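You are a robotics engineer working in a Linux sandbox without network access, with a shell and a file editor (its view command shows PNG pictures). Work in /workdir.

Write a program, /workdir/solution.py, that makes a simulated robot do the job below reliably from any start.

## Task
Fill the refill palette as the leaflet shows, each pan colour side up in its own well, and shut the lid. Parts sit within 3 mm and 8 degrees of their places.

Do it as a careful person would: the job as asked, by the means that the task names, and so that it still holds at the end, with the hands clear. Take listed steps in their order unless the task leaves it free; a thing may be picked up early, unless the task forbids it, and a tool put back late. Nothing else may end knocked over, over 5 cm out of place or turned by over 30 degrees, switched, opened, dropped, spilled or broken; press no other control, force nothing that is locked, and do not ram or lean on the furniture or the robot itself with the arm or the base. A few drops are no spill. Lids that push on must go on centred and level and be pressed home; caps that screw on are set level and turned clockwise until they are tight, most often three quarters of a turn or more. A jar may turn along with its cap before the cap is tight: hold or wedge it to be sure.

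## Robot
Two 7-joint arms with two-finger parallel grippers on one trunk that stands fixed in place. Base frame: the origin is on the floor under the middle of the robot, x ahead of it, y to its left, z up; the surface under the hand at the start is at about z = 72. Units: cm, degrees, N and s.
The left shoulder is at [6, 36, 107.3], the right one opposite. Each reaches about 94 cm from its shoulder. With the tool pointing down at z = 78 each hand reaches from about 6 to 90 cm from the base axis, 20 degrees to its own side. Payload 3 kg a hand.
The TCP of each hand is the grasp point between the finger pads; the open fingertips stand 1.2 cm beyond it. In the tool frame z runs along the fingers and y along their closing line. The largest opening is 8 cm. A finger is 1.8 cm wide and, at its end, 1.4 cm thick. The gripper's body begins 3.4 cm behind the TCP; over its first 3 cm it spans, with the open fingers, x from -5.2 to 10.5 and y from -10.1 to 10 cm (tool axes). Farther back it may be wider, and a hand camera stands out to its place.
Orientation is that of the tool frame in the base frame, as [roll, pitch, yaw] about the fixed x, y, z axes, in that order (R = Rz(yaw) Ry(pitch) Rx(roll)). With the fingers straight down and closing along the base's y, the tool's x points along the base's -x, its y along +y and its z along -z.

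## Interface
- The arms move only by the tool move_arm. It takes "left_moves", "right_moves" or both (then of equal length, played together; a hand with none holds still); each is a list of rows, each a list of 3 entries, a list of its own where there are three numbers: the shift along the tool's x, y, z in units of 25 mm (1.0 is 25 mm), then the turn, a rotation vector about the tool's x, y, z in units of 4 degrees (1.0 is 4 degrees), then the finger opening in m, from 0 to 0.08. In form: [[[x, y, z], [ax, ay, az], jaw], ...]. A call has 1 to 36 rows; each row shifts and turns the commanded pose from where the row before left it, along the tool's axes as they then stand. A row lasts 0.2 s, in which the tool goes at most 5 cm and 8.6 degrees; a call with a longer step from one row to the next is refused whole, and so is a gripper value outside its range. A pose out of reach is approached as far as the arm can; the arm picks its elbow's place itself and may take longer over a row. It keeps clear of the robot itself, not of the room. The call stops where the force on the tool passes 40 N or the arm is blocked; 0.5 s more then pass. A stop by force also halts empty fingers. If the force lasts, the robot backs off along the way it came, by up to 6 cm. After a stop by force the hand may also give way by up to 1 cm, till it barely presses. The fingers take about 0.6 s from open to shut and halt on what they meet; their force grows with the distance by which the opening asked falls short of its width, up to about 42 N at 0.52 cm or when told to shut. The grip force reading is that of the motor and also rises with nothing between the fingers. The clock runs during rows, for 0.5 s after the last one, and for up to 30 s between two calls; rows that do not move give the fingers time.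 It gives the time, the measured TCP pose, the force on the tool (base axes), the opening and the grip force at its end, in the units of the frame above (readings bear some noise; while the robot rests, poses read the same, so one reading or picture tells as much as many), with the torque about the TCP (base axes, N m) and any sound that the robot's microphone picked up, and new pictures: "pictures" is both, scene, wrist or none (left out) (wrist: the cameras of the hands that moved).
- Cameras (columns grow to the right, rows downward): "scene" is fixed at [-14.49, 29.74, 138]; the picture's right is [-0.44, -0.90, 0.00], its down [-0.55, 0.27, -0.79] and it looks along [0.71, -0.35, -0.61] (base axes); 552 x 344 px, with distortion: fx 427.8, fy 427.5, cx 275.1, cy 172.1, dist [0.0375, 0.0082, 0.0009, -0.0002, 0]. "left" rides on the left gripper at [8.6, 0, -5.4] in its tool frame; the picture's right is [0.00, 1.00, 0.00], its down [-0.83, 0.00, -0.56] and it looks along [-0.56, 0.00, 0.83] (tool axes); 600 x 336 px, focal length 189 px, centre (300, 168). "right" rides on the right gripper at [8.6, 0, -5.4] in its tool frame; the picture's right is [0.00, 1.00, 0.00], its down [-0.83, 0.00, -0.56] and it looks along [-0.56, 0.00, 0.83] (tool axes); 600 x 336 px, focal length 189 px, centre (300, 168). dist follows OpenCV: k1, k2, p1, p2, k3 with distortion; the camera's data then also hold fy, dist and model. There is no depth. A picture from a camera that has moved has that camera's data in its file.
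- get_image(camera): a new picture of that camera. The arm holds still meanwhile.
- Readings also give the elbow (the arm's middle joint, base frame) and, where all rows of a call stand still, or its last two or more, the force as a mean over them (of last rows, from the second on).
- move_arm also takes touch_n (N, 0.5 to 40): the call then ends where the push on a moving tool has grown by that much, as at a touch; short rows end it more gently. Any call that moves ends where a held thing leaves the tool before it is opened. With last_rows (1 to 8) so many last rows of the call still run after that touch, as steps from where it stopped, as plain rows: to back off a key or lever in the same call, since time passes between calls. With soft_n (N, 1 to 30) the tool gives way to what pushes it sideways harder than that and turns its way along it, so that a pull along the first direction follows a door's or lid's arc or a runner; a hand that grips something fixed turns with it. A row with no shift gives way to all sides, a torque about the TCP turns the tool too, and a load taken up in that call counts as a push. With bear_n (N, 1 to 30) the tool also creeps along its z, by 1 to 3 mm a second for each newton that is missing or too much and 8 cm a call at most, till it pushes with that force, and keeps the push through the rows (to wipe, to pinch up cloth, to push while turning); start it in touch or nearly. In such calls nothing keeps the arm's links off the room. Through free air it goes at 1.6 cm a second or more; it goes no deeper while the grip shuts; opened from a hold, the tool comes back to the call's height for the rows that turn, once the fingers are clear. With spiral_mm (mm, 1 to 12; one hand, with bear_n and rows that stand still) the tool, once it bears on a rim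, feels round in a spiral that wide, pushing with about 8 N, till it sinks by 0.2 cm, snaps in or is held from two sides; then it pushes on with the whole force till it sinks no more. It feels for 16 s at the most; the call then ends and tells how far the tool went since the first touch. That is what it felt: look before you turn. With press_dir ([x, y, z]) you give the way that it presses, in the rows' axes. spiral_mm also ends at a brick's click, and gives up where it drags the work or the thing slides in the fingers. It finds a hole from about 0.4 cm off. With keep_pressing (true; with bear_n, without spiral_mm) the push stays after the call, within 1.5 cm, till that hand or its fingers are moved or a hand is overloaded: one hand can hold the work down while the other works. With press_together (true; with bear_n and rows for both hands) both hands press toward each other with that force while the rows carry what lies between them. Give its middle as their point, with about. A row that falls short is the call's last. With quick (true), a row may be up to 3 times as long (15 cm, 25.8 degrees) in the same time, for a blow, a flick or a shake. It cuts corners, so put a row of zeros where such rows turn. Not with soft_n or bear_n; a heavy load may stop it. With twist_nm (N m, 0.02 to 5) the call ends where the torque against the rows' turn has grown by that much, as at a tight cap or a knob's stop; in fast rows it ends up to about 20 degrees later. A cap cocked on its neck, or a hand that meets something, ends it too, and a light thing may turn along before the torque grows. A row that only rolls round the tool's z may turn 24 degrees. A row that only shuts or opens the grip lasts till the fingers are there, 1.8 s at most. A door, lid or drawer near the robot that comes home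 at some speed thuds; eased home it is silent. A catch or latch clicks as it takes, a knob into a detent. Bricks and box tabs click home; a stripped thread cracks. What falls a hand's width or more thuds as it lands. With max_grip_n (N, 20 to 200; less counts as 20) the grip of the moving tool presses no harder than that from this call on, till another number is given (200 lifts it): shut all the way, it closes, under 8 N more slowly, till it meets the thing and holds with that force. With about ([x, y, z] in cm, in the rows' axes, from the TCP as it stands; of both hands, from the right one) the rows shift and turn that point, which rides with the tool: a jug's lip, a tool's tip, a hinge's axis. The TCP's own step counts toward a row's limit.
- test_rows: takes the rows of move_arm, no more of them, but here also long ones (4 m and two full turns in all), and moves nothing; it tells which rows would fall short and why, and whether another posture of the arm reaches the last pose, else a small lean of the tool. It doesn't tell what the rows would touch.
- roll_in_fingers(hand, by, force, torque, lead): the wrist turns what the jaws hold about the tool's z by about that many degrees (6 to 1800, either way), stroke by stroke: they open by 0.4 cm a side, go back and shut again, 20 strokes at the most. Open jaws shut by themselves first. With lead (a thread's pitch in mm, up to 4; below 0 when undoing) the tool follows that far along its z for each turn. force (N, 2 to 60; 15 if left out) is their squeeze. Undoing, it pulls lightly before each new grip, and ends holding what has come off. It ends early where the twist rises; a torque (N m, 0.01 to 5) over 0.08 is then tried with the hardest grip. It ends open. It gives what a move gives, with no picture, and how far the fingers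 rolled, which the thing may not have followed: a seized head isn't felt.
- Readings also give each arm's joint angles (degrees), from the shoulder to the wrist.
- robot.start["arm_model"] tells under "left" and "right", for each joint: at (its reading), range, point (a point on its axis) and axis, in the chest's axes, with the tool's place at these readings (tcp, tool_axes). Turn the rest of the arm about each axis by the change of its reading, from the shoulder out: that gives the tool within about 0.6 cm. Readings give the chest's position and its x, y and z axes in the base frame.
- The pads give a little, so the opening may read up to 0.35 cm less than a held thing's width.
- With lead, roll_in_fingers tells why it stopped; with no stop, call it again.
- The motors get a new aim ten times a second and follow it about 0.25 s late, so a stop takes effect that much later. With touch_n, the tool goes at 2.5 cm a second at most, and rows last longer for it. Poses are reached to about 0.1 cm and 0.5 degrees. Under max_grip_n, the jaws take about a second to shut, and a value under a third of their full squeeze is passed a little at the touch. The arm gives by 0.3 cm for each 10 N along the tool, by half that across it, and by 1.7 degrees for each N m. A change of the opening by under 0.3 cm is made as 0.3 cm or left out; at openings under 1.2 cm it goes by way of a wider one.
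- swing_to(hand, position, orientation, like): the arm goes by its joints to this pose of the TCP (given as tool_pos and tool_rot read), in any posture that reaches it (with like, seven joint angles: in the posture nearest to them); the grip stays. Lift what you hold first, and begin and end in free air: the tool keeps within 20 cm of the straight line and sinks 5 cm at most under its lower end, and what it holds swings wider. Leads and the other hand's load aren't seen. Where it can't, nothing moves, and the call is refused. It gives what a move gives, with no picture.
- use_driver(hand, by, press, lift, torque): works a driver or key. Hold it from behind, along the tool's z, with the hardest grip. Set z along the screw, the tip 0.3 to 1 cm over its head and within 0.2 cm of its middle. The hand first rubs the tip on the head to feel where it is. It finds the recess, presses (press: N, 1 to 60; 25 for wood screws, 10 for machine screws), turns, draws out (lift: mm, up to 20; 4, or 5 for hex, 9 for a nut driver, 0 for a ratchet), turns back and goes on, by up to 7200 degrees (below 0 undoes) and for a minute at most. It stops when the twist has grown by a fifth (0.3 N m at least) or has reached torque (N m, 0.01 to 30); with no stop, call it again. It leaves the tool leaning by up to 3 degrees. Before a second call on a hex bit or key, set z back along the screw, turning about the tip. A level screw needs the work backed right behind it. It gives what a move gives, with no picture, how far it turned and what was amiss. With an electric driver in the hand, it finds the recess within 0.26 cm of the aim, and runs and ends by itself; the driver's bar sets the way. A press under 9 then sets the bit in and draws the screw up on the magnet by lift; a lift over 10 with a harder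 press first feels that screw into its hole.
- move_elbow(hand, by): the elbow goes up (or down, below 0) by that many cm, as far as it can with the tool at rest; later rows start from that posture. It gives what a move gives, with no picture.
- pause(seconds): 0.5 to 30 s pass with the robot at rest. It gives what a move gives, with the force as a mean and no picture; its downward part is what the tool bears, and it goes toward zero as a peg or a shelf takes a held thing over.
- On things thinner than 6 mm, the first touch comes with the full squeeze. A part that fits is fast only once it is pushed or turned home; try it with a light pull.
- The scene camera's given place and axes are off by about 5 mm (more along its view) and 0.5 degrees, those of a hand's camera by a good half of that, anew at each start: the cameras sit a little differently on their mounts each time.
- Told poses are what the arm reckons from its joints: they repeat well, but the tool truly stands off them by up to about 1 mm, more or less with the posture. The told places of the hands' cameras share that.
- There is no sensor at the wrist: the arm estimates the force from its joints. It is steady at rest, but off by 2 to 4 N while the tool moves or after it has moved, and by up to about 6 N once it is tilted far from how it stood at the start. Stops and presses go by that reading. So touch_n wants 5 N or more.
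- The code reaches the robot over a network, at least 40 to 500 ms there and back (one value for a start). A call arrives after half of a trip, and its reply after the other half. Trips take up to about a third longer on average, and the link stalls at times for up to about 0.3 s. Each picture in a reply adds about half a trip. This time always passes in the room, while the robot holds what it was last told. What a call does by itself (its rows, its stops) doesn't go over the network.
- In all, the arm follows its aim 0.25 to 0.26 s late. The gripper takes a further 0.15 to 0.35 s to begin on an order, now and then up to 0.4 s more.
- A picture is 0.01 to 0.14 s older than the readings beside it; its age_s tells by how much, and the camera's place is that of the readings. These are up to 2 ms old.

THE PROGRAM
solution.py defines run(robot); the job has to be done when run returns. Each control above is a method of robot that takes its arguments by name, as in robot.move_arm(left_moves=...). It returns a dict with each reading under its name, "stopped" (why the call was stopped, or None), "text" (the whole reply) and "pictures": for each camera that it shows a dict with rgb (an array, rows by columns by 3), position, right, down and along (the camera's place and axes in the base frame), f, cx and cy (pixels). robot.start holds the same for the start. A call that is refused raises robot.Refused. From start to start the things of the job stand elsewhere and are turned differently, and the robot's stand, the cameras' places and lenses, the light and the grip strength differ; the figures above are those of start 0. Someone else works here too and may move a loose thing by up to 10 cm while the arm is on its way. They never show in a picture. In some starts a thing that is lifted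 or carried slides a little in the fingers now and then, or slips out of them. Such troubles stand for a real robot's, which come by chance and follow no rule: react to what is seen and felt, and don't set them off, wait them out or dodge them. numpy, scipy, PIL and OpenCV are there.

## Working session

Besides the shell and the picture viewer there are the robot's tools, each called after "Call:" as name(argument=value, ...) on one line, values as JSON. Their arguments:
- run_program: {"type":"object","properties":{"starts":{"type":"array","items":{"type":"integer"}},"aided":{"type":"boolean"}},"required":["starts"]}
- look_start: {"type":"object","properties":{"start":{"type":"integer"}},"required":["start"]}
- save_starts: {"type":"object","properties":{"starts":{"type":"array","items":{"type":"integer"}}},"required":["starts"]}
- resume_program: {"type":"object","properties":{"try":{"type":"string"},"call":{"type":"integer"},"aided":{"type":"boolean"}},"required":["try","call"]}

Start 0 reads:
time_s: 0.0
left_tool_pos: [48.77, 16.91, 99.54]
left_tool_rot: [180.0, 0.0, 180.0]
left_wrist_force: [0.0, 0.0, 0.0]
left_wrist_torque: [0.0, 0.0, 0.0]
left_width: 7.99
left_grasp_force: 0.0
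left_joint angles: [18.1, -7.8, 5.9, 139.6, 1.1, 48.1, 23.3]
left_elbow: [9.39, 33.99, 139.68]
right_tool_pos: [61.85, -28.98, 98.91]
right_tool_rot: [-180.0, 0.0, 180.0]
right_wrist_force: [0.0, 0.0, 0.0]
right_wrist_torque: [0.0, 0.0, 0.0]
right_width: 7.99
right_grasp_force: 0.1
right_joint angles: [5.2, 7.9, 2.0, 121.3, -0.3, 50.8, 7.4]
right_elbow: [18.41, -34.59, 137.51]
chest position: [0.01, -0.01, 107.32]
chest axes: [[1.0, 0.0, 0.0], [0.0, 1.0, 0.0], [0.0, 0.0, 1.0]]
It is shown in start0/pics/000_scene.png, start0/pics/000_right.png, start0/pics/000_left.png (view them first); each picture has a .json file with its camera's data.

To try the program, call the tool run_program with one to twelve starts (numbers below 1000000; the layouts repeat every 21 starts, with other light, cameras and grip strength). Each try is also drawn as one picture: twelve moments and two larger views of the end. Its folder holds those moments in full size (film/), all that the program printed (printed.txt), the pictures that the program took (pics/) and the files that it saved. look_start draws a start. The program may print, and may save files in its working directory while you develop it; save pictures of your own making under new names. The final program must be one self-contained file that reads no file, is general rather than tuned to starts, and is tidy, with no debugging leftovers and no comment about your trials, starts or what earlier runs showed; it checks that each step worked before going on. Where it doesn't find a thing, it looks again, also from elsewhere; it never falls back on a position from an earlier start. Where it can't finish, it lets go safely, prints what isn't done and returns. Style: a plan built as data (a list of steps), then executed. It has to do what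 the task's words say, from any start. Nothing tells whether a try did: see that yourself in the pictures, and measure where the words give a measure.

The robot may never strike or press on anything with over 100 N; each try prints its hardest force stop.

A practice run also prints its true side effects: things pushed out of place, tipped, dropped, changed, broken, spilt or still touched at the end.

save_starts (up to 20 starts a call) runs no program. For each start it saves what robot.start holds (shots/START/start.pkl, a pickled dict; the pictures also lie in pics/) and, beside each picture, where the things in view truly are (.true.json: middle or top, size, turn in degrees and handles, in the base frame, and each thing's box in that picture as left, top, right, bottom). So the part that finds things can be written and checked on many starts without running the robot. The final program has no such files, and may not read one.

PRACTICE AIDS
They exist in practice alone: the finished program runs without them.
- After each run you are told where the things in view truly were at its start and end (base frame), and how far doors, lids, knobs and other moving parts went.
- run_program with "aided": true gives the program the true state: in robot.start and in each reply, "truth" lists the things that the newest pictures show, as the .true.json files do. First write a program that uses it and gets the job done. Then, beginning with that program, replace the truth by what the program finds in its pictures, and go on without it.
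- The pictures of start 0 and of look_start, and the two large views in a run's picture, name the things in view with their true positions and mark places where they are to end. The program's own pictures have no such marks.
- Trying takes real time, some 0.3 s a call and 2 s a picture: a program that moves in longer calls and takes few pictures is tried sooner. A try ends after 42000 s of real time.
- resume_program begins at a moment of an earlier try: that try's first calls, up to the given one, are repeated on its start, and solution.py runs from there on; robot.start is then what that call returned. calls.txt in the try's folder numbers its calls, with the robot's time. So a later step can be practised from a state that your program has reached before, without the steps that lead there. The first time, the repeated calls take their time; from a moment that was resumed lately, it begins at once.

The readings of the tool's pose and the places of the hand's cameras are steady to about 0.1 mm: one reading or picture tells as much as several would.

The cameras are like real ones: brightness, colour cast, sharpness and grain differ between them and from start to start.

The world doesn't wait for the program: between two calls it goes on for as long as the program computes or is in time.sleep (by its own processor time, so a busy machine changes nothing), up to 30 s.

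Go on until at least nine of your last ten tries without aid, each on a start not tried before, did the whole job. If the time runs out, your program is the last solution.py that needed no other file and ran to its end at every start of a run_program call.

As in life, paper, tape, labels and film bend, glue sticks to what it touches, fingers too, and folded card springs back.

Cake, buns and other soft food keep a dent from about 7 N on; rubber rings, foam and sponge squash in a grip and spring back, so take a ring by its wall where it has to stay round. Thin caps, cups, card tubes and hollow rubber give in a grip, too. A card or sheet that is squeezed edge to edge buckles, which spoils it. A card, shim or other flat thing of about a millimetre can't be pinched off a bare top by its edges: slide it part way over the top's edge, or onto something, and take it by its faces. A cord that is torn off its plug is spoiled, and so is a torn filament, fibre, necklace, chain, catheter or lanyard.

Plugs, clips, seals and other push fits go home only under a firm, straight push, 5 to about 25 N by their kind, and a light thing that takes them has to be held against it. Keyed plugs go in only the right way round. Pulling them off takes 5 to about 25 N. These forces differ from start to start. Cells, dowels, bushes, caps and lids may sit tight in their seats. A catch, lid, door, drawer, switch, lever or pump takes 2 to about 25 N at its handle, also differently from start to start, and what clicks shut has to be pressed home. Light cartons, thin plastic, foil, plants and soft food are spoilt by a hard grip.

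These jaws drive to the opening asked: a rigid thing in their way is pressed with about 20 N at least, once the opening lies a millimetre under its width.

```bash
cd /workdir; ls -laR . | head -50; cat start0/pics/*.json; nproc; python3 -c "import cv2,scipy,numpy;print(cv2.__version__,scipy.__version__,numpy.__version__)"
```

```text
.:
total 16
drwxr-xr-x  4 agent agent 4096 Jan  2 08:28 .
drwxr-xr-x 22 root  root  4096 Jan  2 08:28 ..
drwxr-xr-x  2 agent agent 4096 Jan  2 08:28 pics
drwxr-xr-x  3 agent agent 4096 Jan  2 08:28 start0

./pics:
total 8
drwxr-xr-x 2 agent agent 4096 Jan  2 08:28 .
drwxr-xr-x 4 agent agent 4096 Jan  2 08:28 ..

./start0:
total 12
drwxr-xr-x 3 agent agent 4096 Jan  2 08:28 .
drwxr-xr-x 4 agent agent 4096 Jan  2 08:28 ..
drwxr-xr-x 2 agent agent 4096 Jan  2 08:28 pics

./start0/pics:
total 1032
drwxr-xr-x 2 agent agent   4096 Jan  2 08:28 .
drwxr-xr-x 3 agent agent   4096 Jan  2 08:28 ..
-rw-r--r-- 1 agent agent    195 Jan  1  1970 000_left.json
-rw-r--r-- 1 agent agent 333478 Jan  1  1970 000_left.png
-rw-r--r-- 1 agent agent    192 Jan  1  1970 000_right.json
-rw-r--r-- 1 agent agent 359447 Jan  1  1970 000_right.png
-rw-r--r-- 1 agent agent    274 Jan  1  1970 000_scene.json
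-rw-r--r-- 1 agent agent 338170 Jan  1  1970 000_scene.png
{"position": [40.11, 16.89, 104.99], "right": [-0.0004, 1.0, -0.0008], "down": [0.8267, 0.0008, 0.5627], "along": [0.5627, -0.0003, -0.8267], "f": 189.1, "cx": 300.0, "cy": 168.0, "age_s": 0.032}{"position": [53.24, -28.97, 104.25], "right": [-0.0004, 1.0, 0.0002], "down": [0.8265, 0.0002, 0.563], "along": [0.563, 0.0003, -0.8265], "f": 189.1, "cx": 300.0, "cy": 168.0, "age_s": 0.018}{"position": [-14.49, 29.74, 138.0], "right": [-0.4391, -0.8985, 0.0], "down": [-0.5452, 0.2664, -0.7949], "along": [0.7142, -0.349, -0.6068], "f": 427.8, "cx": 275.1, "cy": 172.1, "fy": 427.5, "dist": [0.0375, 0.0082, 0.0009, -0.0002, 0], "model": "radial", "age_s": 0.021}2
4.12.0 1.16.1 2.3.5
```

View /workdir/start0/pics/000_scene.png

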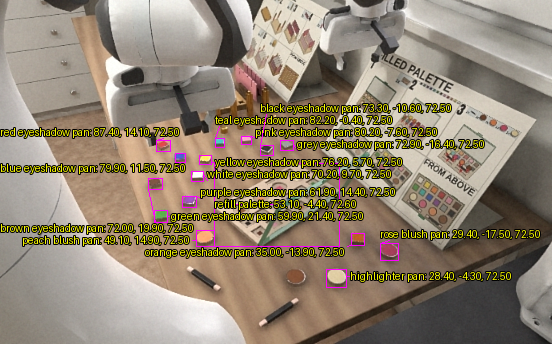

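View /workdir/start0/pics/000_right.png

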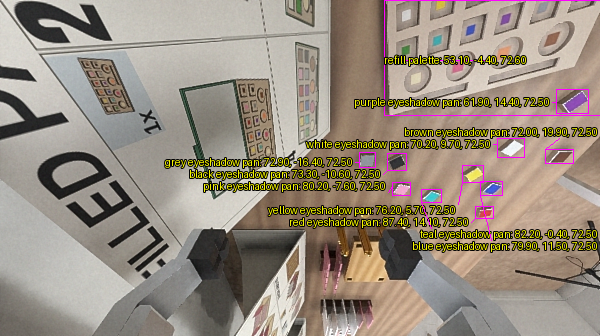

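View /workdir/start0/pics/000_left.png

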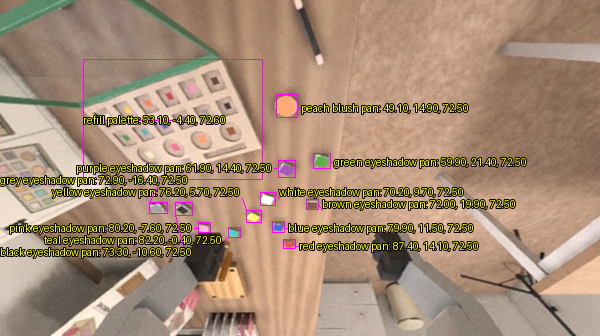

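Call:
save_starts(starts=[0,1,2,3,4,5,6,7,8,9,10,11,12,13,14,15,16,17,18,19])

```text
shots/0: start.pkl, pics/000_scene.true.json, pics/000_right.true.json, pics/000_left.true.json
shots/1: start.pkl, pics/000_scene.true.json, pics/000_right.true.json, pics/000_left.true.json
shots/2: start.pkl, pics/000_scene.true.json, pics/000_right.true.json, pics/000_left.true.json
shots/3: start.pkl, pics/000_scene.true.json, pics/000_right.true.json, pics/000_left.true.json
shots/4: start.pkl, pics/000_scene.true.json, pics/000_right.true.json, pics/000_left.true.json
shots/5: start.pkl, pics/000_scene.true.json, pics/000_right.true.json, pics/000_left.true.json
shots/6: start.pkl, pics/000_scene.true.json, pics/000_right.true.json, pics/000_left.true.json
shots/7: start.pkl, pics/000_scene.true.json, pics/000_right.true.json, pics/000_left.true.json
shots/8: start.pkl, pics/000_scene.true.json, pics/000_right.true.json, pics/000_left.true.json
shots/9: start.pkl, pics/000_scene.true.json, pics/000_right.true.json, pics/000_left.true.json
shots/10: start.pkl, pics/000_scene.true.json, pics/000_right.true.json, pics/000_left.true.json
shots/11: start.pkl, pics/000_scene.true.json, pics/000_right.true.json, pics/000_left.true.json
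shots/12: start.pkl, pics/000_scene.true.json, pics/000_right.true.json, pics/000_left.true.json
shots/13: start.pkl, pics/000_scene.true.json, pics/000_right.true.json, pics/000_left.true.json
shots/14: start.pkl, pics/000_scene.true.json, pics/000_right.true.json, pics/000_left.true.json
shots/15: start.pkl, pics/000_scene.true.json, pics/000_right.true.json, pics/000_left.true.json
shots/16: start.pkl, pics/000_scene.true.json, pics/000_right.true.json, pics/000_left.true.json
shots/17: start.pkl, pics/000_scene.true.json, pics/000_right.true.json, pics/000_left.true.json
shots/18: start.pkl, pics/000_scene.true.json, pics/000_right.true.json, pics/000_left.true.json
shots/19: start.pkl, pics/000_scene.true.json, pics/000_right.true.json, pics/000_left.true.json
```

```bash
cd /workdir; ls -R shots/0; cat shots/0/pics/000_scene.true.json; python3 -c "
import pickle
s=pickle.load(open('shots/0/start.pkl','rb'))
for k,v in s.items():
    if k!='pictures': print(k,':',v)
for k,v in s['pictures'].items(): print(k,{a:(b if a!='rgb' else b.shape) for a,b in v.items()})
"
```

```text
shots/0:
pics
start.pkl

shots/0/pics:
000_left.json
000_left.png
000_left.true.json
000_right.json
000_right.png
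000_right.true.json
000_scene.json
000_scene.png
000_scene.true.json
{"time_s": 0.0, "things": [{"name": "refill palette", "centre": [53.1, -4.4, 72.6], "size": [25.6, 15.2, 1.2], "yaw": 106.0, "tilt": 0, "foot_top_z": [72.0, 73.1], "box": [214, 163, 339, 246]}, {"name": "white eyeshadow pan", "centre": [70.2, 9.7, 72.5], "size": [2.6, 2.6, 1.0], "yaw": -114.0, "tilt": 0, "foot_top_z": [72.0, 73.0], "box": [191, 171, 203, 181]}, {"name": "yellow eyeshadow pan", "centre": [76.2, 5.7, 72.5], "size": [2.6, 2.6, 1.0], "yaw": 52.0, "tilt": 0, "foot_top_z": [72.0, 73.0], "box": [199, 155, 211, 164]}, {"name": "orange eyeshadow pan", "centre": [35.0, -13.9, 72.5], "size": [2.6, 2.6, 1.0], "yaw": -32.0, "tilt": 0, "foot_top_z": [72.0, 73.0], "box": [351, 233, 364, 245]}, {"name": "red eyeshadow pan", "centre": [87.4, 14.1, 72.5], "size": [2.6, 2.6, 1.0], "yaw": -72.0, "tilt": 0, "foot_top_z": [72.0, 73.0], "box": [156, 140, 170, 151]}, {"name": "pink eyeshadow pan", "centre": [80.2, -7.6, 72.5], "size": [2.6, 2.6, 1.0], "yaw": 74.0, "tilt": 0, "foot_top_z": [72.0, 73.0], "box": [241, 136, 251, 144]}, {"name": "brown eyeshadow pan", "centre": [72.0, 19.9, 72.5], "size": [2.6, 2.6, 1.0], "yaw": 0.0, "tilt": 0, "foot_top_z": [72.0, 73.0], "box": [148, 178, 162, 189]}, {"name": "green eyeshadow pan", "centre": [59.9, 21.4, 72.5], "size": [2.6, 2.6, 1.0], "yaw": -103.0, "tilt": 0, "foot_top_z": [72.0, 73.0], "box": [154, 210, 167, 222]}, {"name": "teal eyeshadow pan", "centre": [82.2, -0.4, 72.5], "size": [2.6, 2.6, 1.0], "yaw": -112.0, "tilt": 0, "foot_top_z": [72.0, 73.0], "box": [215, 138, 224, 147]}, {"name": "blue eyeshadow pan", "centre": [79.9, 11.5, 72.5], "size": [2.6, 2.6, 1.0], "yaw": -17.0, "tilt": 0, "foot_top_z": [72.0, 73.0], "box": [175, 153, 185, 162]}, {"name": "purple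 eyeshadow pan", "centre": [61.9, 14.4, 72.5], "size": [2.6, 2.6, 1.0], "yaw": -33.0, "tilt": 0, "foot_top_z": [72.0, 73.0], "box": [182, 196, 196, 207]}, {"name": "grey eyeshadow pan", "centre": [72.9, -16.4, 72.5], "size": [2.6, 2.6, 1.0], "yaw": 96.0, "tilt": 0, "foot_top_z": [72.0, 73.0], "box": [280, 140, 293, 150]}, {"name": "black eyeshadow pan", "centre": [73.3, -10.6, 72.5], "size": [2.6, 2.6, 1.0], "yaw": 125.0, "tilt": 0, "foot_top_z": [72.0, 73.0], "box": [260, 145, 273, 155]}, {"name": "highlighter pan", "centre": [28.4, -4.3, 72.5], "size": [3.6, 3.6, 1.0], "yaw": 154.0, "tilt": 0, "foot_top_z": [72.0, 73.0], "box": [326, 269, 346, 287]}, {"name": "rose blush pan", "centre": [29.4, -17.5, 72.5], "size": [3.6, 3.6, 1.0], "yaw": 98.0, "tilt": 0, "foot_top_z": [72.0, 73.0], "box": [380, 243, 398, 260]}, {"name": "peach blush pan", "centre": [49.1, 14.9, 72.5], "size": [3.6, 3.6, 1.0], "yaw": -63.0, "tilt": 0, "foot_top_z": [72.0, 73.0], "box": [196, 230, 214, 246]}]}stopped : None
text : time_s: 0.0
left_tool_pos: [48.77, 16.91, 99.54]
left_tool_rot: [180.0, 0.0, 180.0]
left_wrist_force: [0.0, 0.0, 0.0]
left_wrist_torque: [0.0, 0.0, 0.0]
left_width: 7.99
left_grasp_force: 0.0
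left_joint angles: [18.1, -7.8, 5.9, 139.6, 1.1, 48.1, 23.3]
left_elbow: [9.39, 33.99, 139.68]
right_tool_pos: [61.85, -28.98, 98.91]
right_tool_rot: [-180.0, 0.0, 180.0]
right_wrist_force: [0.0, 0.0, 0.0]
right_wrist_torque: [0.0, 0.0, 0.0]
right_width: 7.99
right_grasp_force: 0.1
right_joint angles: [5.2, 7.9, 2.0, 121.3, -0.3, 50.8, 7.4]
right_elbow: [18.41, -34.59, 137.51]
chest position: [0.01, -0.01, 107.32]
chest axes: [[1.0, 0.0, 0.0], [0.0, 1.0, 0.0], [0.0, 0.0, 1.0]]
time_s : 0.0
left_tool_pos : [48.77, 16.91, 99.54]
left_tool_rot : [180.0, 0.0, 180.0]
left_wrist_force : [0.0, 0.0, 0.0]
left_wrist_torque : [0.0, 0.0, 0.0]
left_width : 7.99
left_grasp_force : 0.0
left_joint angles : [18.1, -7.8, 5.9, 139.6, 1.1, 48.1, 23.3]
left_elbow : [9.39, 33.99, 139.68]
right_tool_pos : [61.85, -28.98, 98.91]
right_tool_rot : [-180.0, 0.0, 180.0]
right_wrist_force : [0.0, 0.0, 0.0]
right_wrist_torque : [0.0, 0.0, 0.0]
right_width : 7.99
right_grasp_force : 0.1
right_joint angles : [5.2, 7.9, 2.0, 121.3, -0.3, 50.8, 7.4]
right_elbow : [18.41, -34.59, 137.51]
chest position : [0.01, -0.01, 107.32]
chest axes : [[1.0, 0.0, 0.0], [0.0, 1.0, 0.0], [0.0, 0.0, 1.0]]
arm_model : {'left': {'at': [18.15, -7.77, 5.89, 139.61, 1.06, 48.1, 23.26], 'range': [[-164.0, 164.0], [-99.0, 99.0], [-164.0, 164.0], [6.0, 174.0], [-164.0, 164.0], [-33.0, 179.0], [-209.0, 119.0]], 'point': [[6.0, 36.0, 0.0], [6.0, 36.0, 0.0], [1.94, 37.33, 31.31], [9.4, 33.99, 32.42], [40.67, 20.38, 12.93], [40.67, 20.38, 12.93], [48.76, 16.9, 2.23]], 'axis': [[0.0, 0.0, -1.0], [0.3115, 0.9503, 0.0], [0.1284, -0.0421, -0.9908], [0.4064, 0.9136, 0.0139], [-0.684, 0.2942, 0.6675], [0.3952, 0.9186, 0.0001], [-0.0004, 0.0001, 1.0]], 'slides': [False, False, False, False, False, False, False], 'tcp': [48.76, 16.9, -7.77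], 'tool_axes': [[-1.0, 0.0003, -0.0004], [0.0003, 1.0, -0.0001], [0.0004, -0.0001, -1.0]]}, 'right': {'at': [5.23, 7.88, 1.97, 121.31, -0.3, 50.78, 7.38], 'range': [[-164.0, 164.0], [-99.0, 99.0], [-164.0, 164.0], [6.0, 174.0], [-164.0, 164.0], [-33.0, 179.0], [-209.0, 119.0]], 'point': [[6.0, -36.0, 0.0], [6.0, -36.0, 0.0], [10.31, -35.6, 31.3], [18.42, -34.58, 30.17], [53.11, -30.12, 12.31], [53.11, -30.12, 12.31], [61.85, -28.99, 1.61]], 'axis': [[0.0, 0.0, 1.0], [-0.0912, 0.9958, 0.0], [0.1365, 0.0125, 0.9906], [-0.125, 0.9921, 0.0047], [0.7687, 0.0998, -0.6318], [-0.1283, 0.9917, 0.0006], [0.0006, 0.0007, -1.0]], 'slides': [False, False, False, False, False, False, False], 'tcp': [61.85, -28.98, -8.39], 'tool_axes': [[-1.0, 0.0002, -0.0006], [0.0002, 1.0, 0.0007], [0.0006, 0.0007, -1.0]]}}
scene {'position': array([-14.49,  29.74, 138.  ]), 'right': array([-0.4391, -0.8985,  0.    ]), 'down': array([-0.5452,  0.2664, -0.7949]), 'along': array([ 0.7142, -0.349 , -0.6068]), 'f': 427.8, 'cx': 275.1, 'cy': 172.1, 'fy': 427.5, 'dist': array([ 0.0375,  0.0082,  0.0009, -0.0002,  0.    ]), 'model': 'radial', 'age_s': 0.021, 'rgb': (344, 552, 3)}
right {'position': array([ 53.24, -28.97, 104.25]), 'right': array([-4.e-04,  1.e+00,  2.e-04]), 'down': array([8.265e-01, 2.000e-04, 5.630e-01]), 'along': array([ 5.630e-01,  3.000e-04, -8.265e-01]), 'f': 189.1, 'cx': 300.0, 'cy': 168.0, 'age_s': 0.018, 'rgb': (336, 600, 3)}
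left {'position': array([ 40.11,  16.89, 104.99]), 'right': array([-4.e-04,  1.e+00, -8.e-04]), 'down': array([8.267e-01, 8.000e-04, 5.627e-01]), 'along': array([ 5.627e-01, -3.000e-04, -8.267e-01]), 'f': 189.1, 'cx': 300.0, 'cy': 168.0, 'age_s': 0.032, 'rgb': (336, 600, 3)}
```

```bash
cd /workdir; mkdir -p v; python3 -c "
import pickle,cv2,numpy as np
for st in range(20):
    s=pickle.load(open(f'shots/{st}/start.pkl','rb'))
    for k,v in s['pictures'].items():
        cv2.imwrite(f'v/s{st}_{k}.png',cv2.resize(v['rgb'][:,:,::-1],None,fx=3,fy=3,interpolation=cv2.INTER_CUBIC))
for j in range(0,20,9):
    ims=[pickle.load(open(f'shots/{min(st,19)}/start.pkl','rb'))['pictures']['scene']['rgb'][:,:,::-1] for st in range(j,j+9)]
    cv2.imwrite(f'v/m{j}.png',np.vstack([np.hstack(ims[i:i+3]) for i in (0,3,6)]))
"
```

```text
(no output)
```

View /workdir/v/s0_scene.png

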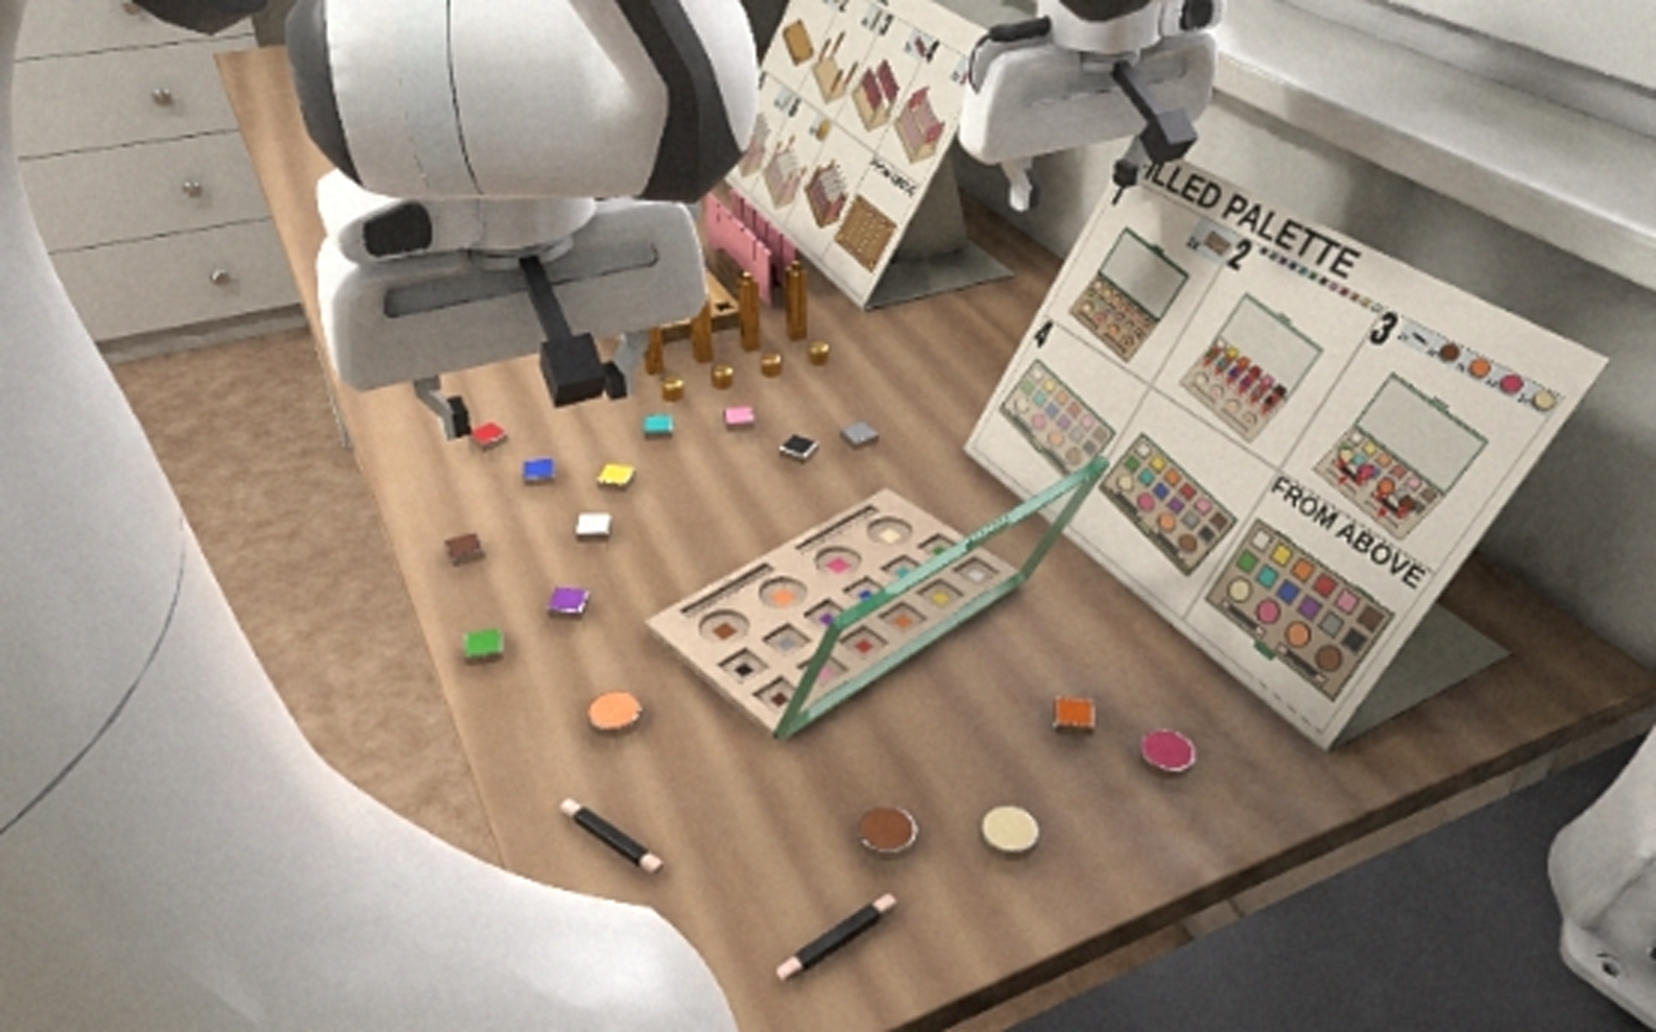

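View /workdir/v/m0.png

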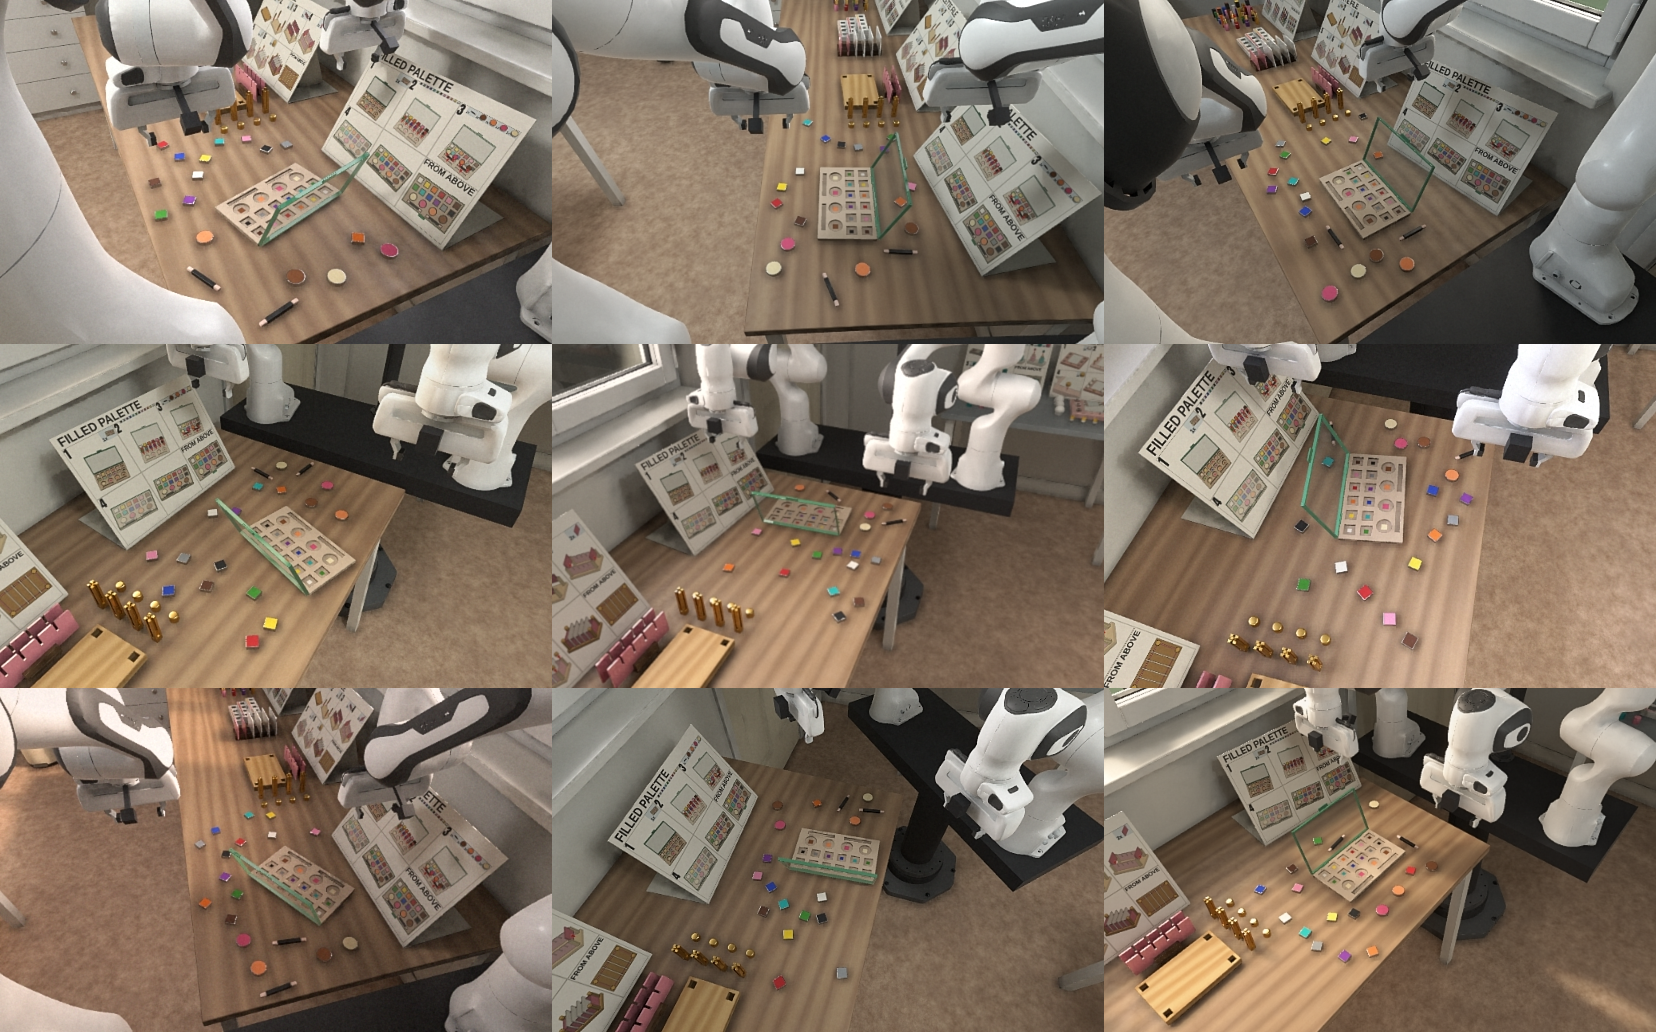

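View /workdir/v/m9.png

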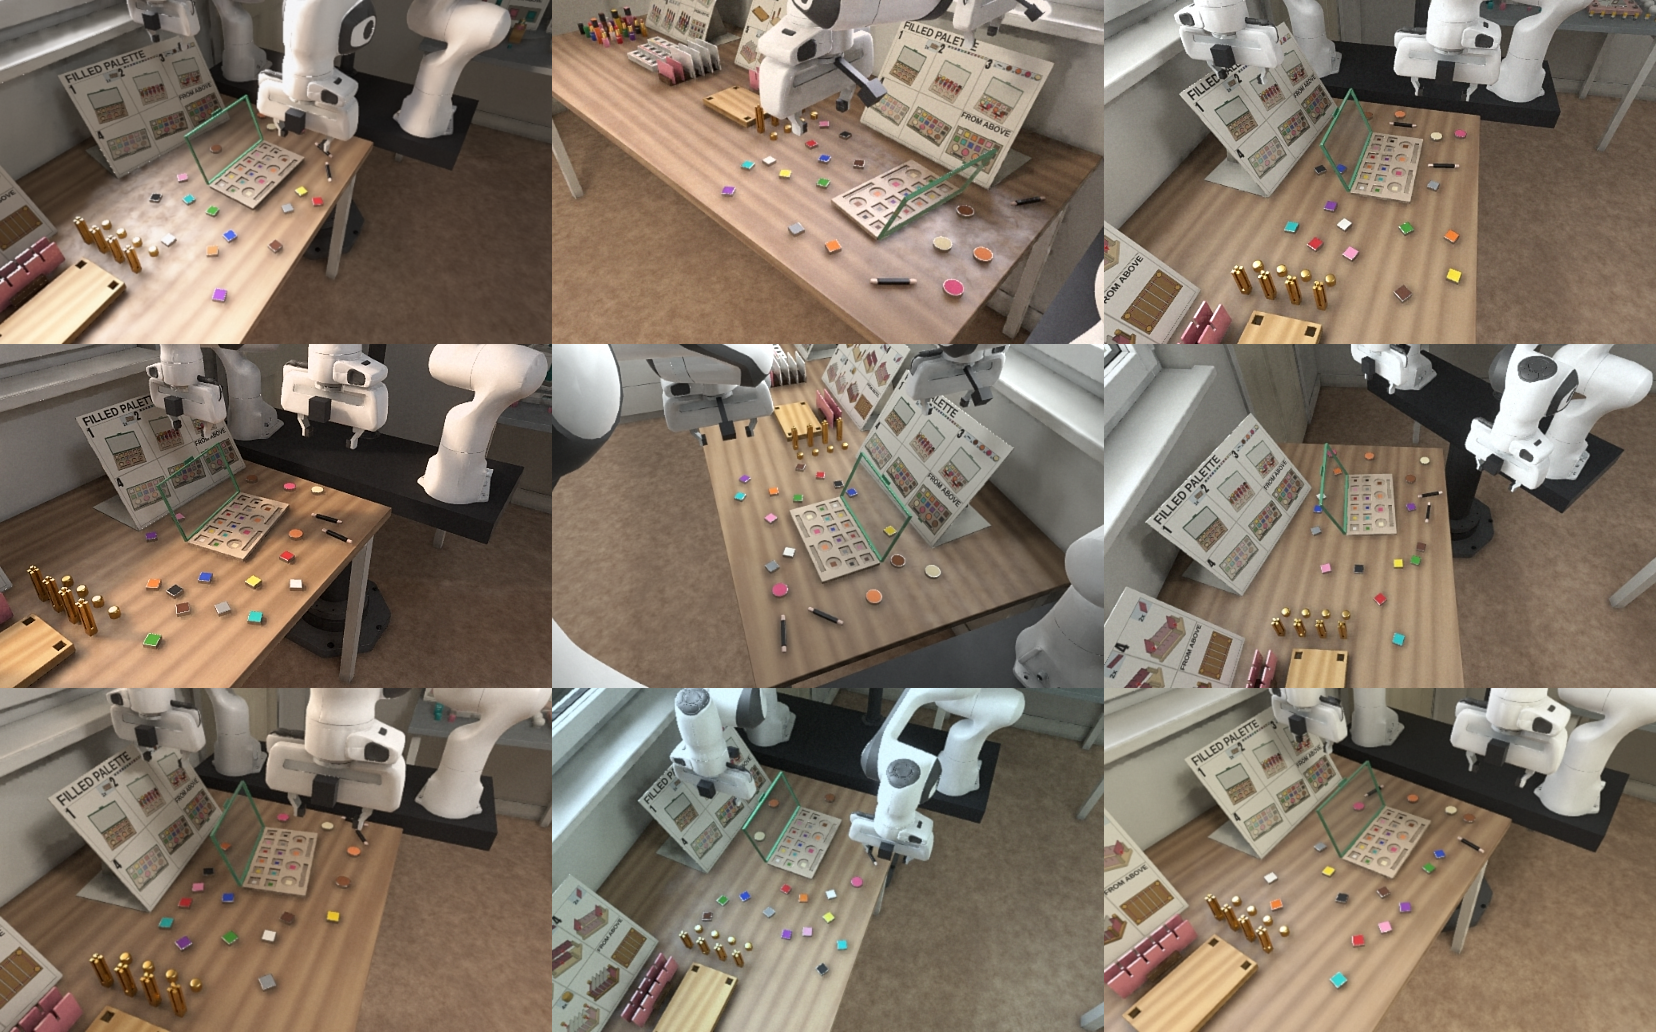

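```bash
cd /workdir; python3 -c "
import pickle,json,numpy as np
for st in range(20):
    s=pickle.load(open(f'shots/{st}/start.pkl','rb'))
    T={}
    for c in ('scene','left','right'):
        for t in json.load(open(f'shots/{st}/pics/000_{c}.true.json'))['things']: T[t['name']]=t
    print(st,s['left_tool_pos'],s['left_tool_rot'],s['right_tool_pos'],s['right_tool_rot'],s['chest position'],s['pictures']['scene']['position'],[(s['pictures'][c]['f'],s['pictures'][c]['rgb'].shape,s['pictures'][c].get('dist')) for c in ('left','right')])
    print('   ',len(T),'; '.join(f\"{n.replace(' eyeshadow pan','')} {t['centre'][0]:.0f},{t['centre'][1]:.0f}\"+(f' TILT{t[\"tilt\"]}' if t['tilt'] else '') for n,t in T.items()))
    print('   ',T['refill palette'])
"
```

```text
0 [48.77, 16.91, 99.54] [180.0, 0.0, 180.0] [61.85, -28.98, 98.91] [-180.0, 0.0, 180.0] [0.01, -0.01, 107.32] [-14.49  29.74 138.  ] [(189.1, (336, 600, 3), None), (189.1, (336, 600, 3), None)]
    16 refill palette 53,-4; white 70,10; yellow 76,6; orange 35,-14; red 87,14; pink 80,-8; brown 72,20; green 60,21; teal 82,-0; blue 80,12; purple 62,14; grey 73,-16; black 73,-11; highlighter pan 28,-4; rose blush pan 29,-18; peach blush pan 49,15
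    {'name': 'refill palette', 'centre': [53.1, -4.4, 72.6], 'size': [25.6, 15.2, 1.2], 'yaw': 106.0, 'tilt': 0, 'foot_top_z': [72.0, 73.1], 'box': [384, 0, 600, 115]}
1 [53.67, 19.81, 100.89] [-180.0, 0.0, 180.0] [47.75, -22.32, 106.06] [180.0, 0.0, -179.9] [0.0, -0.01, 107.29] [ -8.47   9.43 149.52] [(189.1, (336, 600, 3), None), (189.1, (336, 600, 3), None)]
    16 refill palette 54,1; white 66,14; yellow 60,19; orange 53,-14; red 54,20; pink 58,-18; brown 48,14; green 80,-17; teal 90,11; blue 81,5; purple 75,-13; grey 76,-5; black 77,0; highlighter pan 34,20; rose blush pan 41,16; peach blush pan 33,-1
    {'name': 'refill palette', 'centre': [53.9, 0.7, 72.6], 'size': [25.6, 15.2, 1.2], 'yaw': 177.0, 'tilt': 0, 'foot_top_z': [72.0, 73.1], 'box': [362, 48, 480, 172]}
2 [54.44, 23.67, 95.85] [180.0, 0.0, -180.0] [55.66, -22.48, 101.79] [-180.0, 0.0, -180.0] [-0.01, -0.0, 107.31] [ -7.74  25.01 148.04] [(189.1, (336, 600, 3), None), (189.1, (336, 600, 3), None)]
    16 refill palette 50,-8; white 59,6; yellow 78,-10; orange 62,-21; red 73,10; pink 73,-18; brown 44,11; green 78,4; teal 66,6; blue 54,8; purple 66,13; grey 85,3; black 83,-28; highlighter pan 30,6; rose blush pan 29,14; peach blush pan 25,-5
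    {'name': 'refill palette', 'centre': [50.0, -7.8, 72.6], 'size': [25.6, 15.2, 1.2], 'yaw': 180.0, 'tilt': 0, 'foot_top_z': [72.0, 73.1], 'box': [337, 0, 467, 137]}
3 [54.01, 26.9, 105.26] [-180.0, 0.0, -179.9] [48.54, -24.58, 104.33] [179.7, 0.0, 179.8] [0.01, 0.01, 107.3] [117.17  33.75 146.19] [(189.1, (336, 600, 3), None), (189.1, (336, 600, 3), None)]
    16 refill palette 56,4; white 57,-22; yellow 78,10; orange 39,-10; red 84,9; pink 77,-25; brown 78,-8; green 74,2; teal 42,-17; blue 83,-14; purple 54,-16; grey 74,-18; black 71,-9; highlighter pan 29,-16; rose blush pan 31,0; peach blush pan 40,9
    {'name': 'refill palette', 'centre': [56.3, 3.7, 72.6], 'size': [25.6, 15.2, 1.2], 'yaw': -110.0, 'tilt': 0, 'foot_top_z': [72.0, 73.1], 'box': [363, 74, 516, 181]}
4 [65.29, 20.77, 101.23] [180.0, 0.0, -180.0] [59.35, -32.53, 100.76] [180.0, 0.0, 179.9] [-0.0, 0.01, 107.31] [159.54  38.57 156.35] [(189.1, (336, 600, 3), None), (189.1, (336, 600, 3), None)]
    16 refill palette 47,-13; white 66,9; yellow 62,-10; orange 80,-23; red 76,-7; pink 62,-24; brown 79,15; green 65,-2; teal 78,8; blue 61,8; purple 62,3; grey 61,14; black 85,12; highlighter pan 47,7; rose blush pan 40,6; peach blush pan 33,-22
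    {'name': 'refill palette', 'centre': [47.2, -12.6, 72.6], 'size': [25.6, 15.2, 1.2], 'yaw': -85.0, 'tilt': 0, 'foot_top_z': [72.0, 73.1], 'box': [349, 0, 549, 76]}
5 [61.35, 17.12, 103.18] [-180.0, 0.0, -179.9] [52.48, -29.13, 100.99] [-180.0, 0.0, -180.0] [-0.01, 0.02, 107.31] [108.17   6.12 155.87] [(189.1, (336, 600, 3), None), (189.1, (336, 600, 3), None)]
    16 refill palette 56,-8; white 76,-10; yellow 72,6; orange 63,9; red 81,-4; pink 85,3; brown 88,8; green 82,-17; teal 48,-22; blue 51,6; purple 51,15; grey 58,12; black 69,-22; highlighter pan 32,-9; rose blush pan 38,-5; peach blush pan 45,10
    {'name': 'refill palette', 'centre': [55.9, -7.8, 72.6], 'size': [25.6, 15.2, 1.2], 'yaw': -170.0, 'tilt': 0, 'foot_top_z': [72.0, 73.1], 'box': [372, 26, 490, 181]}
6 [60.23, 26.42, 96.89] [180.0, 0.0, 180.0] [47.41, -27.23, 97.03] [180.0, 0.0, -179.9] [-0.0, 0.01, 107.3] [ -8.57  11.93 147.23] [(189.1, (336, 600, 3), None), (189.1, (336, 600, 3), None)]
    16 refill palette 51,-11; white 71,-8; yellow 81,-10; orange 50,16; red 71,3; pink 69,-22; brown 43,10; green 51,7; teal 83,-2; blue 78,10; purple 58,10; grey 73,15; black 67,8; highlighter pan 29,-16; rose blush pan 36,8; peach blush pan 28,6
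    {'name': 'refill palette', 'centre': [50.6, -10.9, 72.6], 'size': [25.6, 15.2, 1.2], 'yaw': 33.0, 'tilt': 0, 'foot_top_z': [72.0, 73.1], 'box': [319, 8, 461, 194]}
7 [38.12, 35.52, 101.0] [-180.0, 0.0, -180.0] [58.95, -4.17, 106.41] [179.9, 0.0, 179.9] [0.0, -0.01, 107.3] [ 87.04  62.73 158.85] [(189.1, (336, 600, 3), None), (189.1, (336, 600, 3), None)]
    16 refill palette 58,14; white 69,26; yellow 82,31; orange 54,-7; red 89,41; pink 82,10; brown 85,22; green 76,28; teal 80,22; blue 80,16; purple 78,6; grey 74,46; black 72,31; highlighter pan 37,-1; rose blush pan 69,-4; peach blush pan 46,6
    {'name': 'refill palette', 'centre': [58.2, 14.5, 72.6], 'size': [25.6, 15.2, 1.2], 'yaw': -40.0, 'tilt': 0, 'foot_top_z': [72.0, 73.1], 'box': [322, 0, 483, 154]}
8 [52.25, 20.31, 105.12] [180.0, -0.1, 179.9] [51.58, -22.17, 101.93] [-180.0, -0.1, -179.9] [0.0, -0.01, 107.29] [124.23  56.27 176.17] [(189.1, (336, 600, 3), None), (189.1, (336, 600, 3), None)]
    16 refill palette 58,-6; white 86,-9; yellow 78,1; orange 79,16; red 50,7; pink 77,-14; brown 73,-20; green 59,-23; teal 86,-1; blue 84,-22; purple 84,12; grey 87,4; black 73,5; highlighter pan 34,-20; rose blush pan 67,10; peach blush pan 59,9
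    {'name': 'refill palette', 'centre': [57.9, -6.0, 72.6], 'size': [25.6, 15.2, 1.2], 'yaw': 180.0, 'tilt': 0, 'foot_top_z': [72.0, 73.1], 'box': [338, 56, 452, 184]}
9 [62.9, 20.82, 98.86] [180.0, 0.0, -179.9] [50.22, -25.94, 104.54] [-180.0, 0.0, -180.0] [0.0, -0.0, 107.3] [117.89  46.9  142.61] [(189.1, (336, 600, 3), None), (189.1, (336, 600, 3), None)]
    16 refill palette 52,2; white 83,-3; yellow 53,16; orange 80,8; red 54,22; pink 65,-15; brown 72,19; green 71,-0; teal 70,-8; blue 75,9; purple 89,16; grey 60,16; black 74,-16; highlighter pan 30,-7; rose blush pan 27,2; peach blush pan 26,-13
    {'name': 'refill palette', 'centre': [51.6, 1.9, 72.6], 'size': [25.6, 15.2, 1.2], 'yaw': 176.0, 'tilt': 0, 'foot_top_z': [72.0, 73.1], 'box': [386, 16, 532, 163]}
10 [51.9, 13.95, 103.92] [-180.0, 0.0, -180.0] [49.6, -30.74, 104.77] [-180.0, 0.0, -180.0] [-0.01, 0.01, 107.29] [  8.74  57.63 138.47] [(189.1, (336, 600, 3), None), (189.1, (336, 600, 3), None)]
    16 refill palette 53,-11; white 84,-0; yellow 78,1; orange 53,11; red 82,-13; pink 87,-23; brown 67,-15; green 68,-3; teal 87,4; blue 75,-10; purple 82,14; grey 62,12; black 79,-23; highlighter pan 37,-5; rose blush pan 30,4; peach blush pan 30,-7
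    {'name': 'refill palette', 'centre': [53.1, -10.8, 72.6], 'size': [25.6, 15.2, 1.2], 'yaw': 81.0, 'tilt': 0, 'foot_top_z': [72.0, 73.1], 'box': [326, 56, 483, 154]}
11 [56.3, 12.7, 99.91] [180.0, -0.1, -179.9] [59.08, -30.44, 99.93] [180.0, 0.0, -180.0] [-0.0, 0.01, 107.3] [123.45  13.21 138.86] [(189.1, (336, 600, 3), None), (189.1, (336, 600, 3), None)]
    16 refill palette 50,1; white 73,-5; yellow 81,20; orange 71,19; red 80,-10; pink 80,-2; brown 87,11; green 71,9; teal 76,-17; blue 55,-11; purple 68,-10; grey 56,14; black 56,-16; highlighter pan 35,12; rose blush pan 32,19; peach blush pan 26,-0
    {'name': 'refill palette', 'centre': [50.5, 1.2, 72.6], 'size': [25.6, 15.2, 1.2], 'yaw': -180.0, 'tilt': 0, 'foot_top_z': [72.0, 73.1], 'box': [438, 0, 600, 124]}
12 [50.33, 21.09, 102.64] [-180.0, -0.1, -180.0] [52.09, -14.38, 96.58] [-180.0, 0.0, -179.9] [-0.0, 0.0, 107.3] [117.35  56.67 135.08] [(189.1, (336, 600, 3), None), (189.1, (336, 600, 3), None)]
    16 refill palette 50,-3; white 61,21; yellow 65,13; orange 78,-4; red 54,14; pink 57,-18; brown 79,6; green 88,8; teal 73,20; blue 70,4; purple 66,-17; grey 74,13; black 76,1; highlighter pan 24,4; rose blush pan 27,-3; peach blush pan 46,11
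    {'name': 'refill palette', 'centre': [49.6, -2.8, 72.6], 'size': [25.6, 15.2, 1.2], 'yaw': -170.0, 'tilt': 0, 'foot_top_z': [72.0, 73.1], 'box': [321, 0, 454, 170]}
13 [59.42, 13.66, 103.36] [180.0, 0.0, 180.0] [51.69, -32.6, 105.32] [-180.0, 0.0, -179.9] [0.0, 0.01, 107.3] [ -9.89  16.44 147.3 ] [(189.1, (336, 600, 3), None), (189.1, (336, 600, 3), None)]
    16 refill palette 52,-7; white 50,5; yellow 48,-22; orange 74,4; red 76,-12; pink 63,7; brown 82,-7; green 68,-2; teal 75,13; blue 65,-18; purple 82,10; grey 47,10; black 70,-16; highlighter pan 33,-25; rose blush pan 40,10; peach blush pan 31,-9
    {'name': 'refill palette', 'centre': [51.6, -6.6, 72.6], 'size': [25.6, 15.2, 1.2], 'yaw': -178.0, 'tilt': 0, 'foot_top_z': [72.0, 73.1], 'box': [391, 7, 518, 154]}
14 [47.88, 37.32, 98.06] [-180.0, 0.0, 180.0] [48.17, -5.64, 104.27] [180.0, 0.0, -179.9] [-0.0, -0.01, 107.29] [111.05  64.97 161.24] [(189.1, (336, 600, 3), None), (189.1, (336, 600, 3), None)]
    16 refill palette 63,6; white 73,-7; yellow 72,29; orange 62,-12; red 83,34; pink 88,16; brown 63,29; green 68,31; teal 87,44; blue 77,-3; purple 54,16; grey 83,4; black 82,23; highlighter pan 35,4; rose blush pan 58,-21; peach blush pan 49,-11
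    {'name': 'refill palette', 'centre': [62.9, 6.4, 72.6], 'size': [25.6, 15.2, 1.2], 'yaw': -130.0, 'tilt': 0, 'foot_top_z': [72.0, 73.1], 'box': [290, 99, 414, 206]}
15 [68.59, 13.2, 102.5] [180.0, 0.1, 180.0] [54.78, -27.48, 99.21] [180.0, 0.0, 180.0] [-0.0, 0.01, 107.29] [119.08  23.72 135.32] [(189.1, (336, 600, 3), None), (189.1, (336, 600, 3), None)]
    16 refill palette 47,-2; white 72,4; yellow 62,15; orange 48,-18; red 70,-17; pink 65,-17; brown 66,6; green 75,-3; teal 77,-18; blue 65,-9; purple 80,-11; grey 82,8; black 59,-17; highlighter pan 28,5; rose blush pan 29,-9; peach blush pan 37,14
    {'name': 'refill palette', 'centre': [47.0, -2.1, 72.6], 'size': [25.6, 15.2, 1.2], 'yaw': -170.0, 'tilt': 0, 'foot_top_z': [72.0, 73.1], 'box': [413, 0, 558, 137]}
16 [61.12, 25.75, 96.94] [179.9, -0.1, 179.8] [64.36, -18.13, 104.94] [179.9, 0.0, 179.9] [-0.0, 0.0, 107.31] [129.25  34.43 189.69] [(189.1, (336, 600, 3), None), (189.1, (336, 600, 3), None)]
    16 refill palette 48,-3; white 64,12; yellow 71,14; orange 68,5; red 67,-2; pink 78,10; brown 83,-19; green 77,-18; teal 78,20; blue 73,-12; purple 80,4; grey 76,-3; black 86,18; highlighter pan 51,-18; rose blush pan 57,18; peach blush pan 36,-19
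    {'name': 'refill palette', 'centre': [47.8, -2.7, 72.6], 'size': [25.6, 15.2, 1.2], 'yaw': 178.0, 'tilt': 0, 'foot_top_z': [72.0, 73.1], 'box': [341, 0, 452, 74]}
17 [50.02, 24.92, 104.68] [-180.0, -0.2, 179.9] [52.1, -21.39, 97.86] [180.0, 0.0, 180.0] [0.0, -0.01, 107.31] [116.17  41.81 147.98] [(189.1, (336, 600, 3), None), (189.1, (336, 600, 3), None)]
    16 refill palette 49,-0; white 78,-18; yellow 68,-7; orange 83,-11; red 80,12; pink 74,15; brown 66,9; green 52,14; teal 90,14; blue 46,14; purple 67,16; grey 62,-15; black 73,1; highlighter pan 27,8; rose blush pan 41,-16; peach blush pan 28,-4
    {'name': 'refill palette', 'centre': [48.7, -0.5, 72.6], 'size': [25.6, 15.2, 1.2], 'yaw': -174.0, 'tilt': 0, 'foot_top_z': [72.0, 73.1], 'box': [378, 0, 526, 159]}
18 [47.93, 23.79, 96.67] [180.0, 0.1, -180.0] [52.36, -20.12, 97.37] [-180.0, 0.0, -180.0] [0.01, -0.01, 107.3] [-18.65  21.8  134.3 ] [(189.1, (336, 600, 3), None), (189.1, (336, 600, 3), None)]
    16 refill palette 53,-8; white 80,7; yellow 83,15; orange 70,11; red 83,-1; pink 59,19; brown 62,9; green 61,14; teal 73,5; blue 76,-17; purple 53,14; grey 85,9; black 67,16; highlighter pan 52,8; rose blush pan 34,-0; peach blush pan 25,0
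    {'name': 'refill palette', 'centre': [53.3, -8.5, 72.6], 'size': [25.6, 15.2, 1.2], 'yaw': 177.0, 'tilt': 0, 'foot_top_z': [72.0, 73.1], 'box': [316, 7, 459, 180]}
19 [57.29, 27.84, 105.98] [180.0, 0.0, 180.0] [61.53, -25.88, 98.82] [180.0, 0.0, -180.0] [-0.01, 0.0, 107.31] [128.72  16.58 188.2 ] [(189.1, (336, 600, 3), None), (189.1, (336, 600, 3), None)]
    16 refill palette 57,-1; white 73,-7; yellow 80,1; orange 79,-14; red 80,-6; pink 56,-21; brown 79,9; green 84,-14; teal 72,4; blue 78,14; purple 68,-22; grey 79,-20; black 73,15; highlighter pan 42,-9; rose blush pan 35,-6; peach blush pan 32,-15
    {'name': 'refill palette', 'centre': [57.0, -0.9, 72.6], 'size': [25.6, 15.2, 1.2], 'yaw': 77.0, 'tilt': 0, 'foot_top_z': [72.0, 73.1], 'box': [365, 0, 591, 135]}
```

Call:
look_start(start=5)

```text
time_s: 0.0
left_tool_pos: [61.35, 17.12, 103.18]
left_tool_rot: [-180.0, 0.0, -179.9]
left_wrist_force: [0.0, 0.0, 0.0]
left_wrist_torque: [0.0, 0.0, 0.0]
left_width: 8.01
left_grasp_force: 0.2
left_joint angles: [12.0, 8.4, 7.1, 113.8, -1.3, 57.8, 19.8]
left_elbow: [18.2, 32.4, 137.4]
right_tool_pos: [52.48, -29.13, 100.99]
right_tool_rot: [-180.0, 0.0, -180.0]
right_wrist_force: [0.0, 0.0, 0.0]
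right_wrist_torque: [0.0, 0.0, 0.0]
right_width: 8.01
right_grasp_force: 0.0
right_joint angles: [3.6, -8.8, 4.7, 138.3, 0.9, 50.4, 7.7]
right_elbow: [9.21, -35.09, 139.79]
chest position: [-0.01, 0.02, 107.31]
chest axes: [[1.0, 0.0, 0.0], [0.0, 1.0, 0.0], [0.0, 0.0, 1.0]]
pictures: runs/002_start5/pics/000_scene.png, runs/002_start5/pics/000_right.png, runs/002_start5/pics/000_left.png
```

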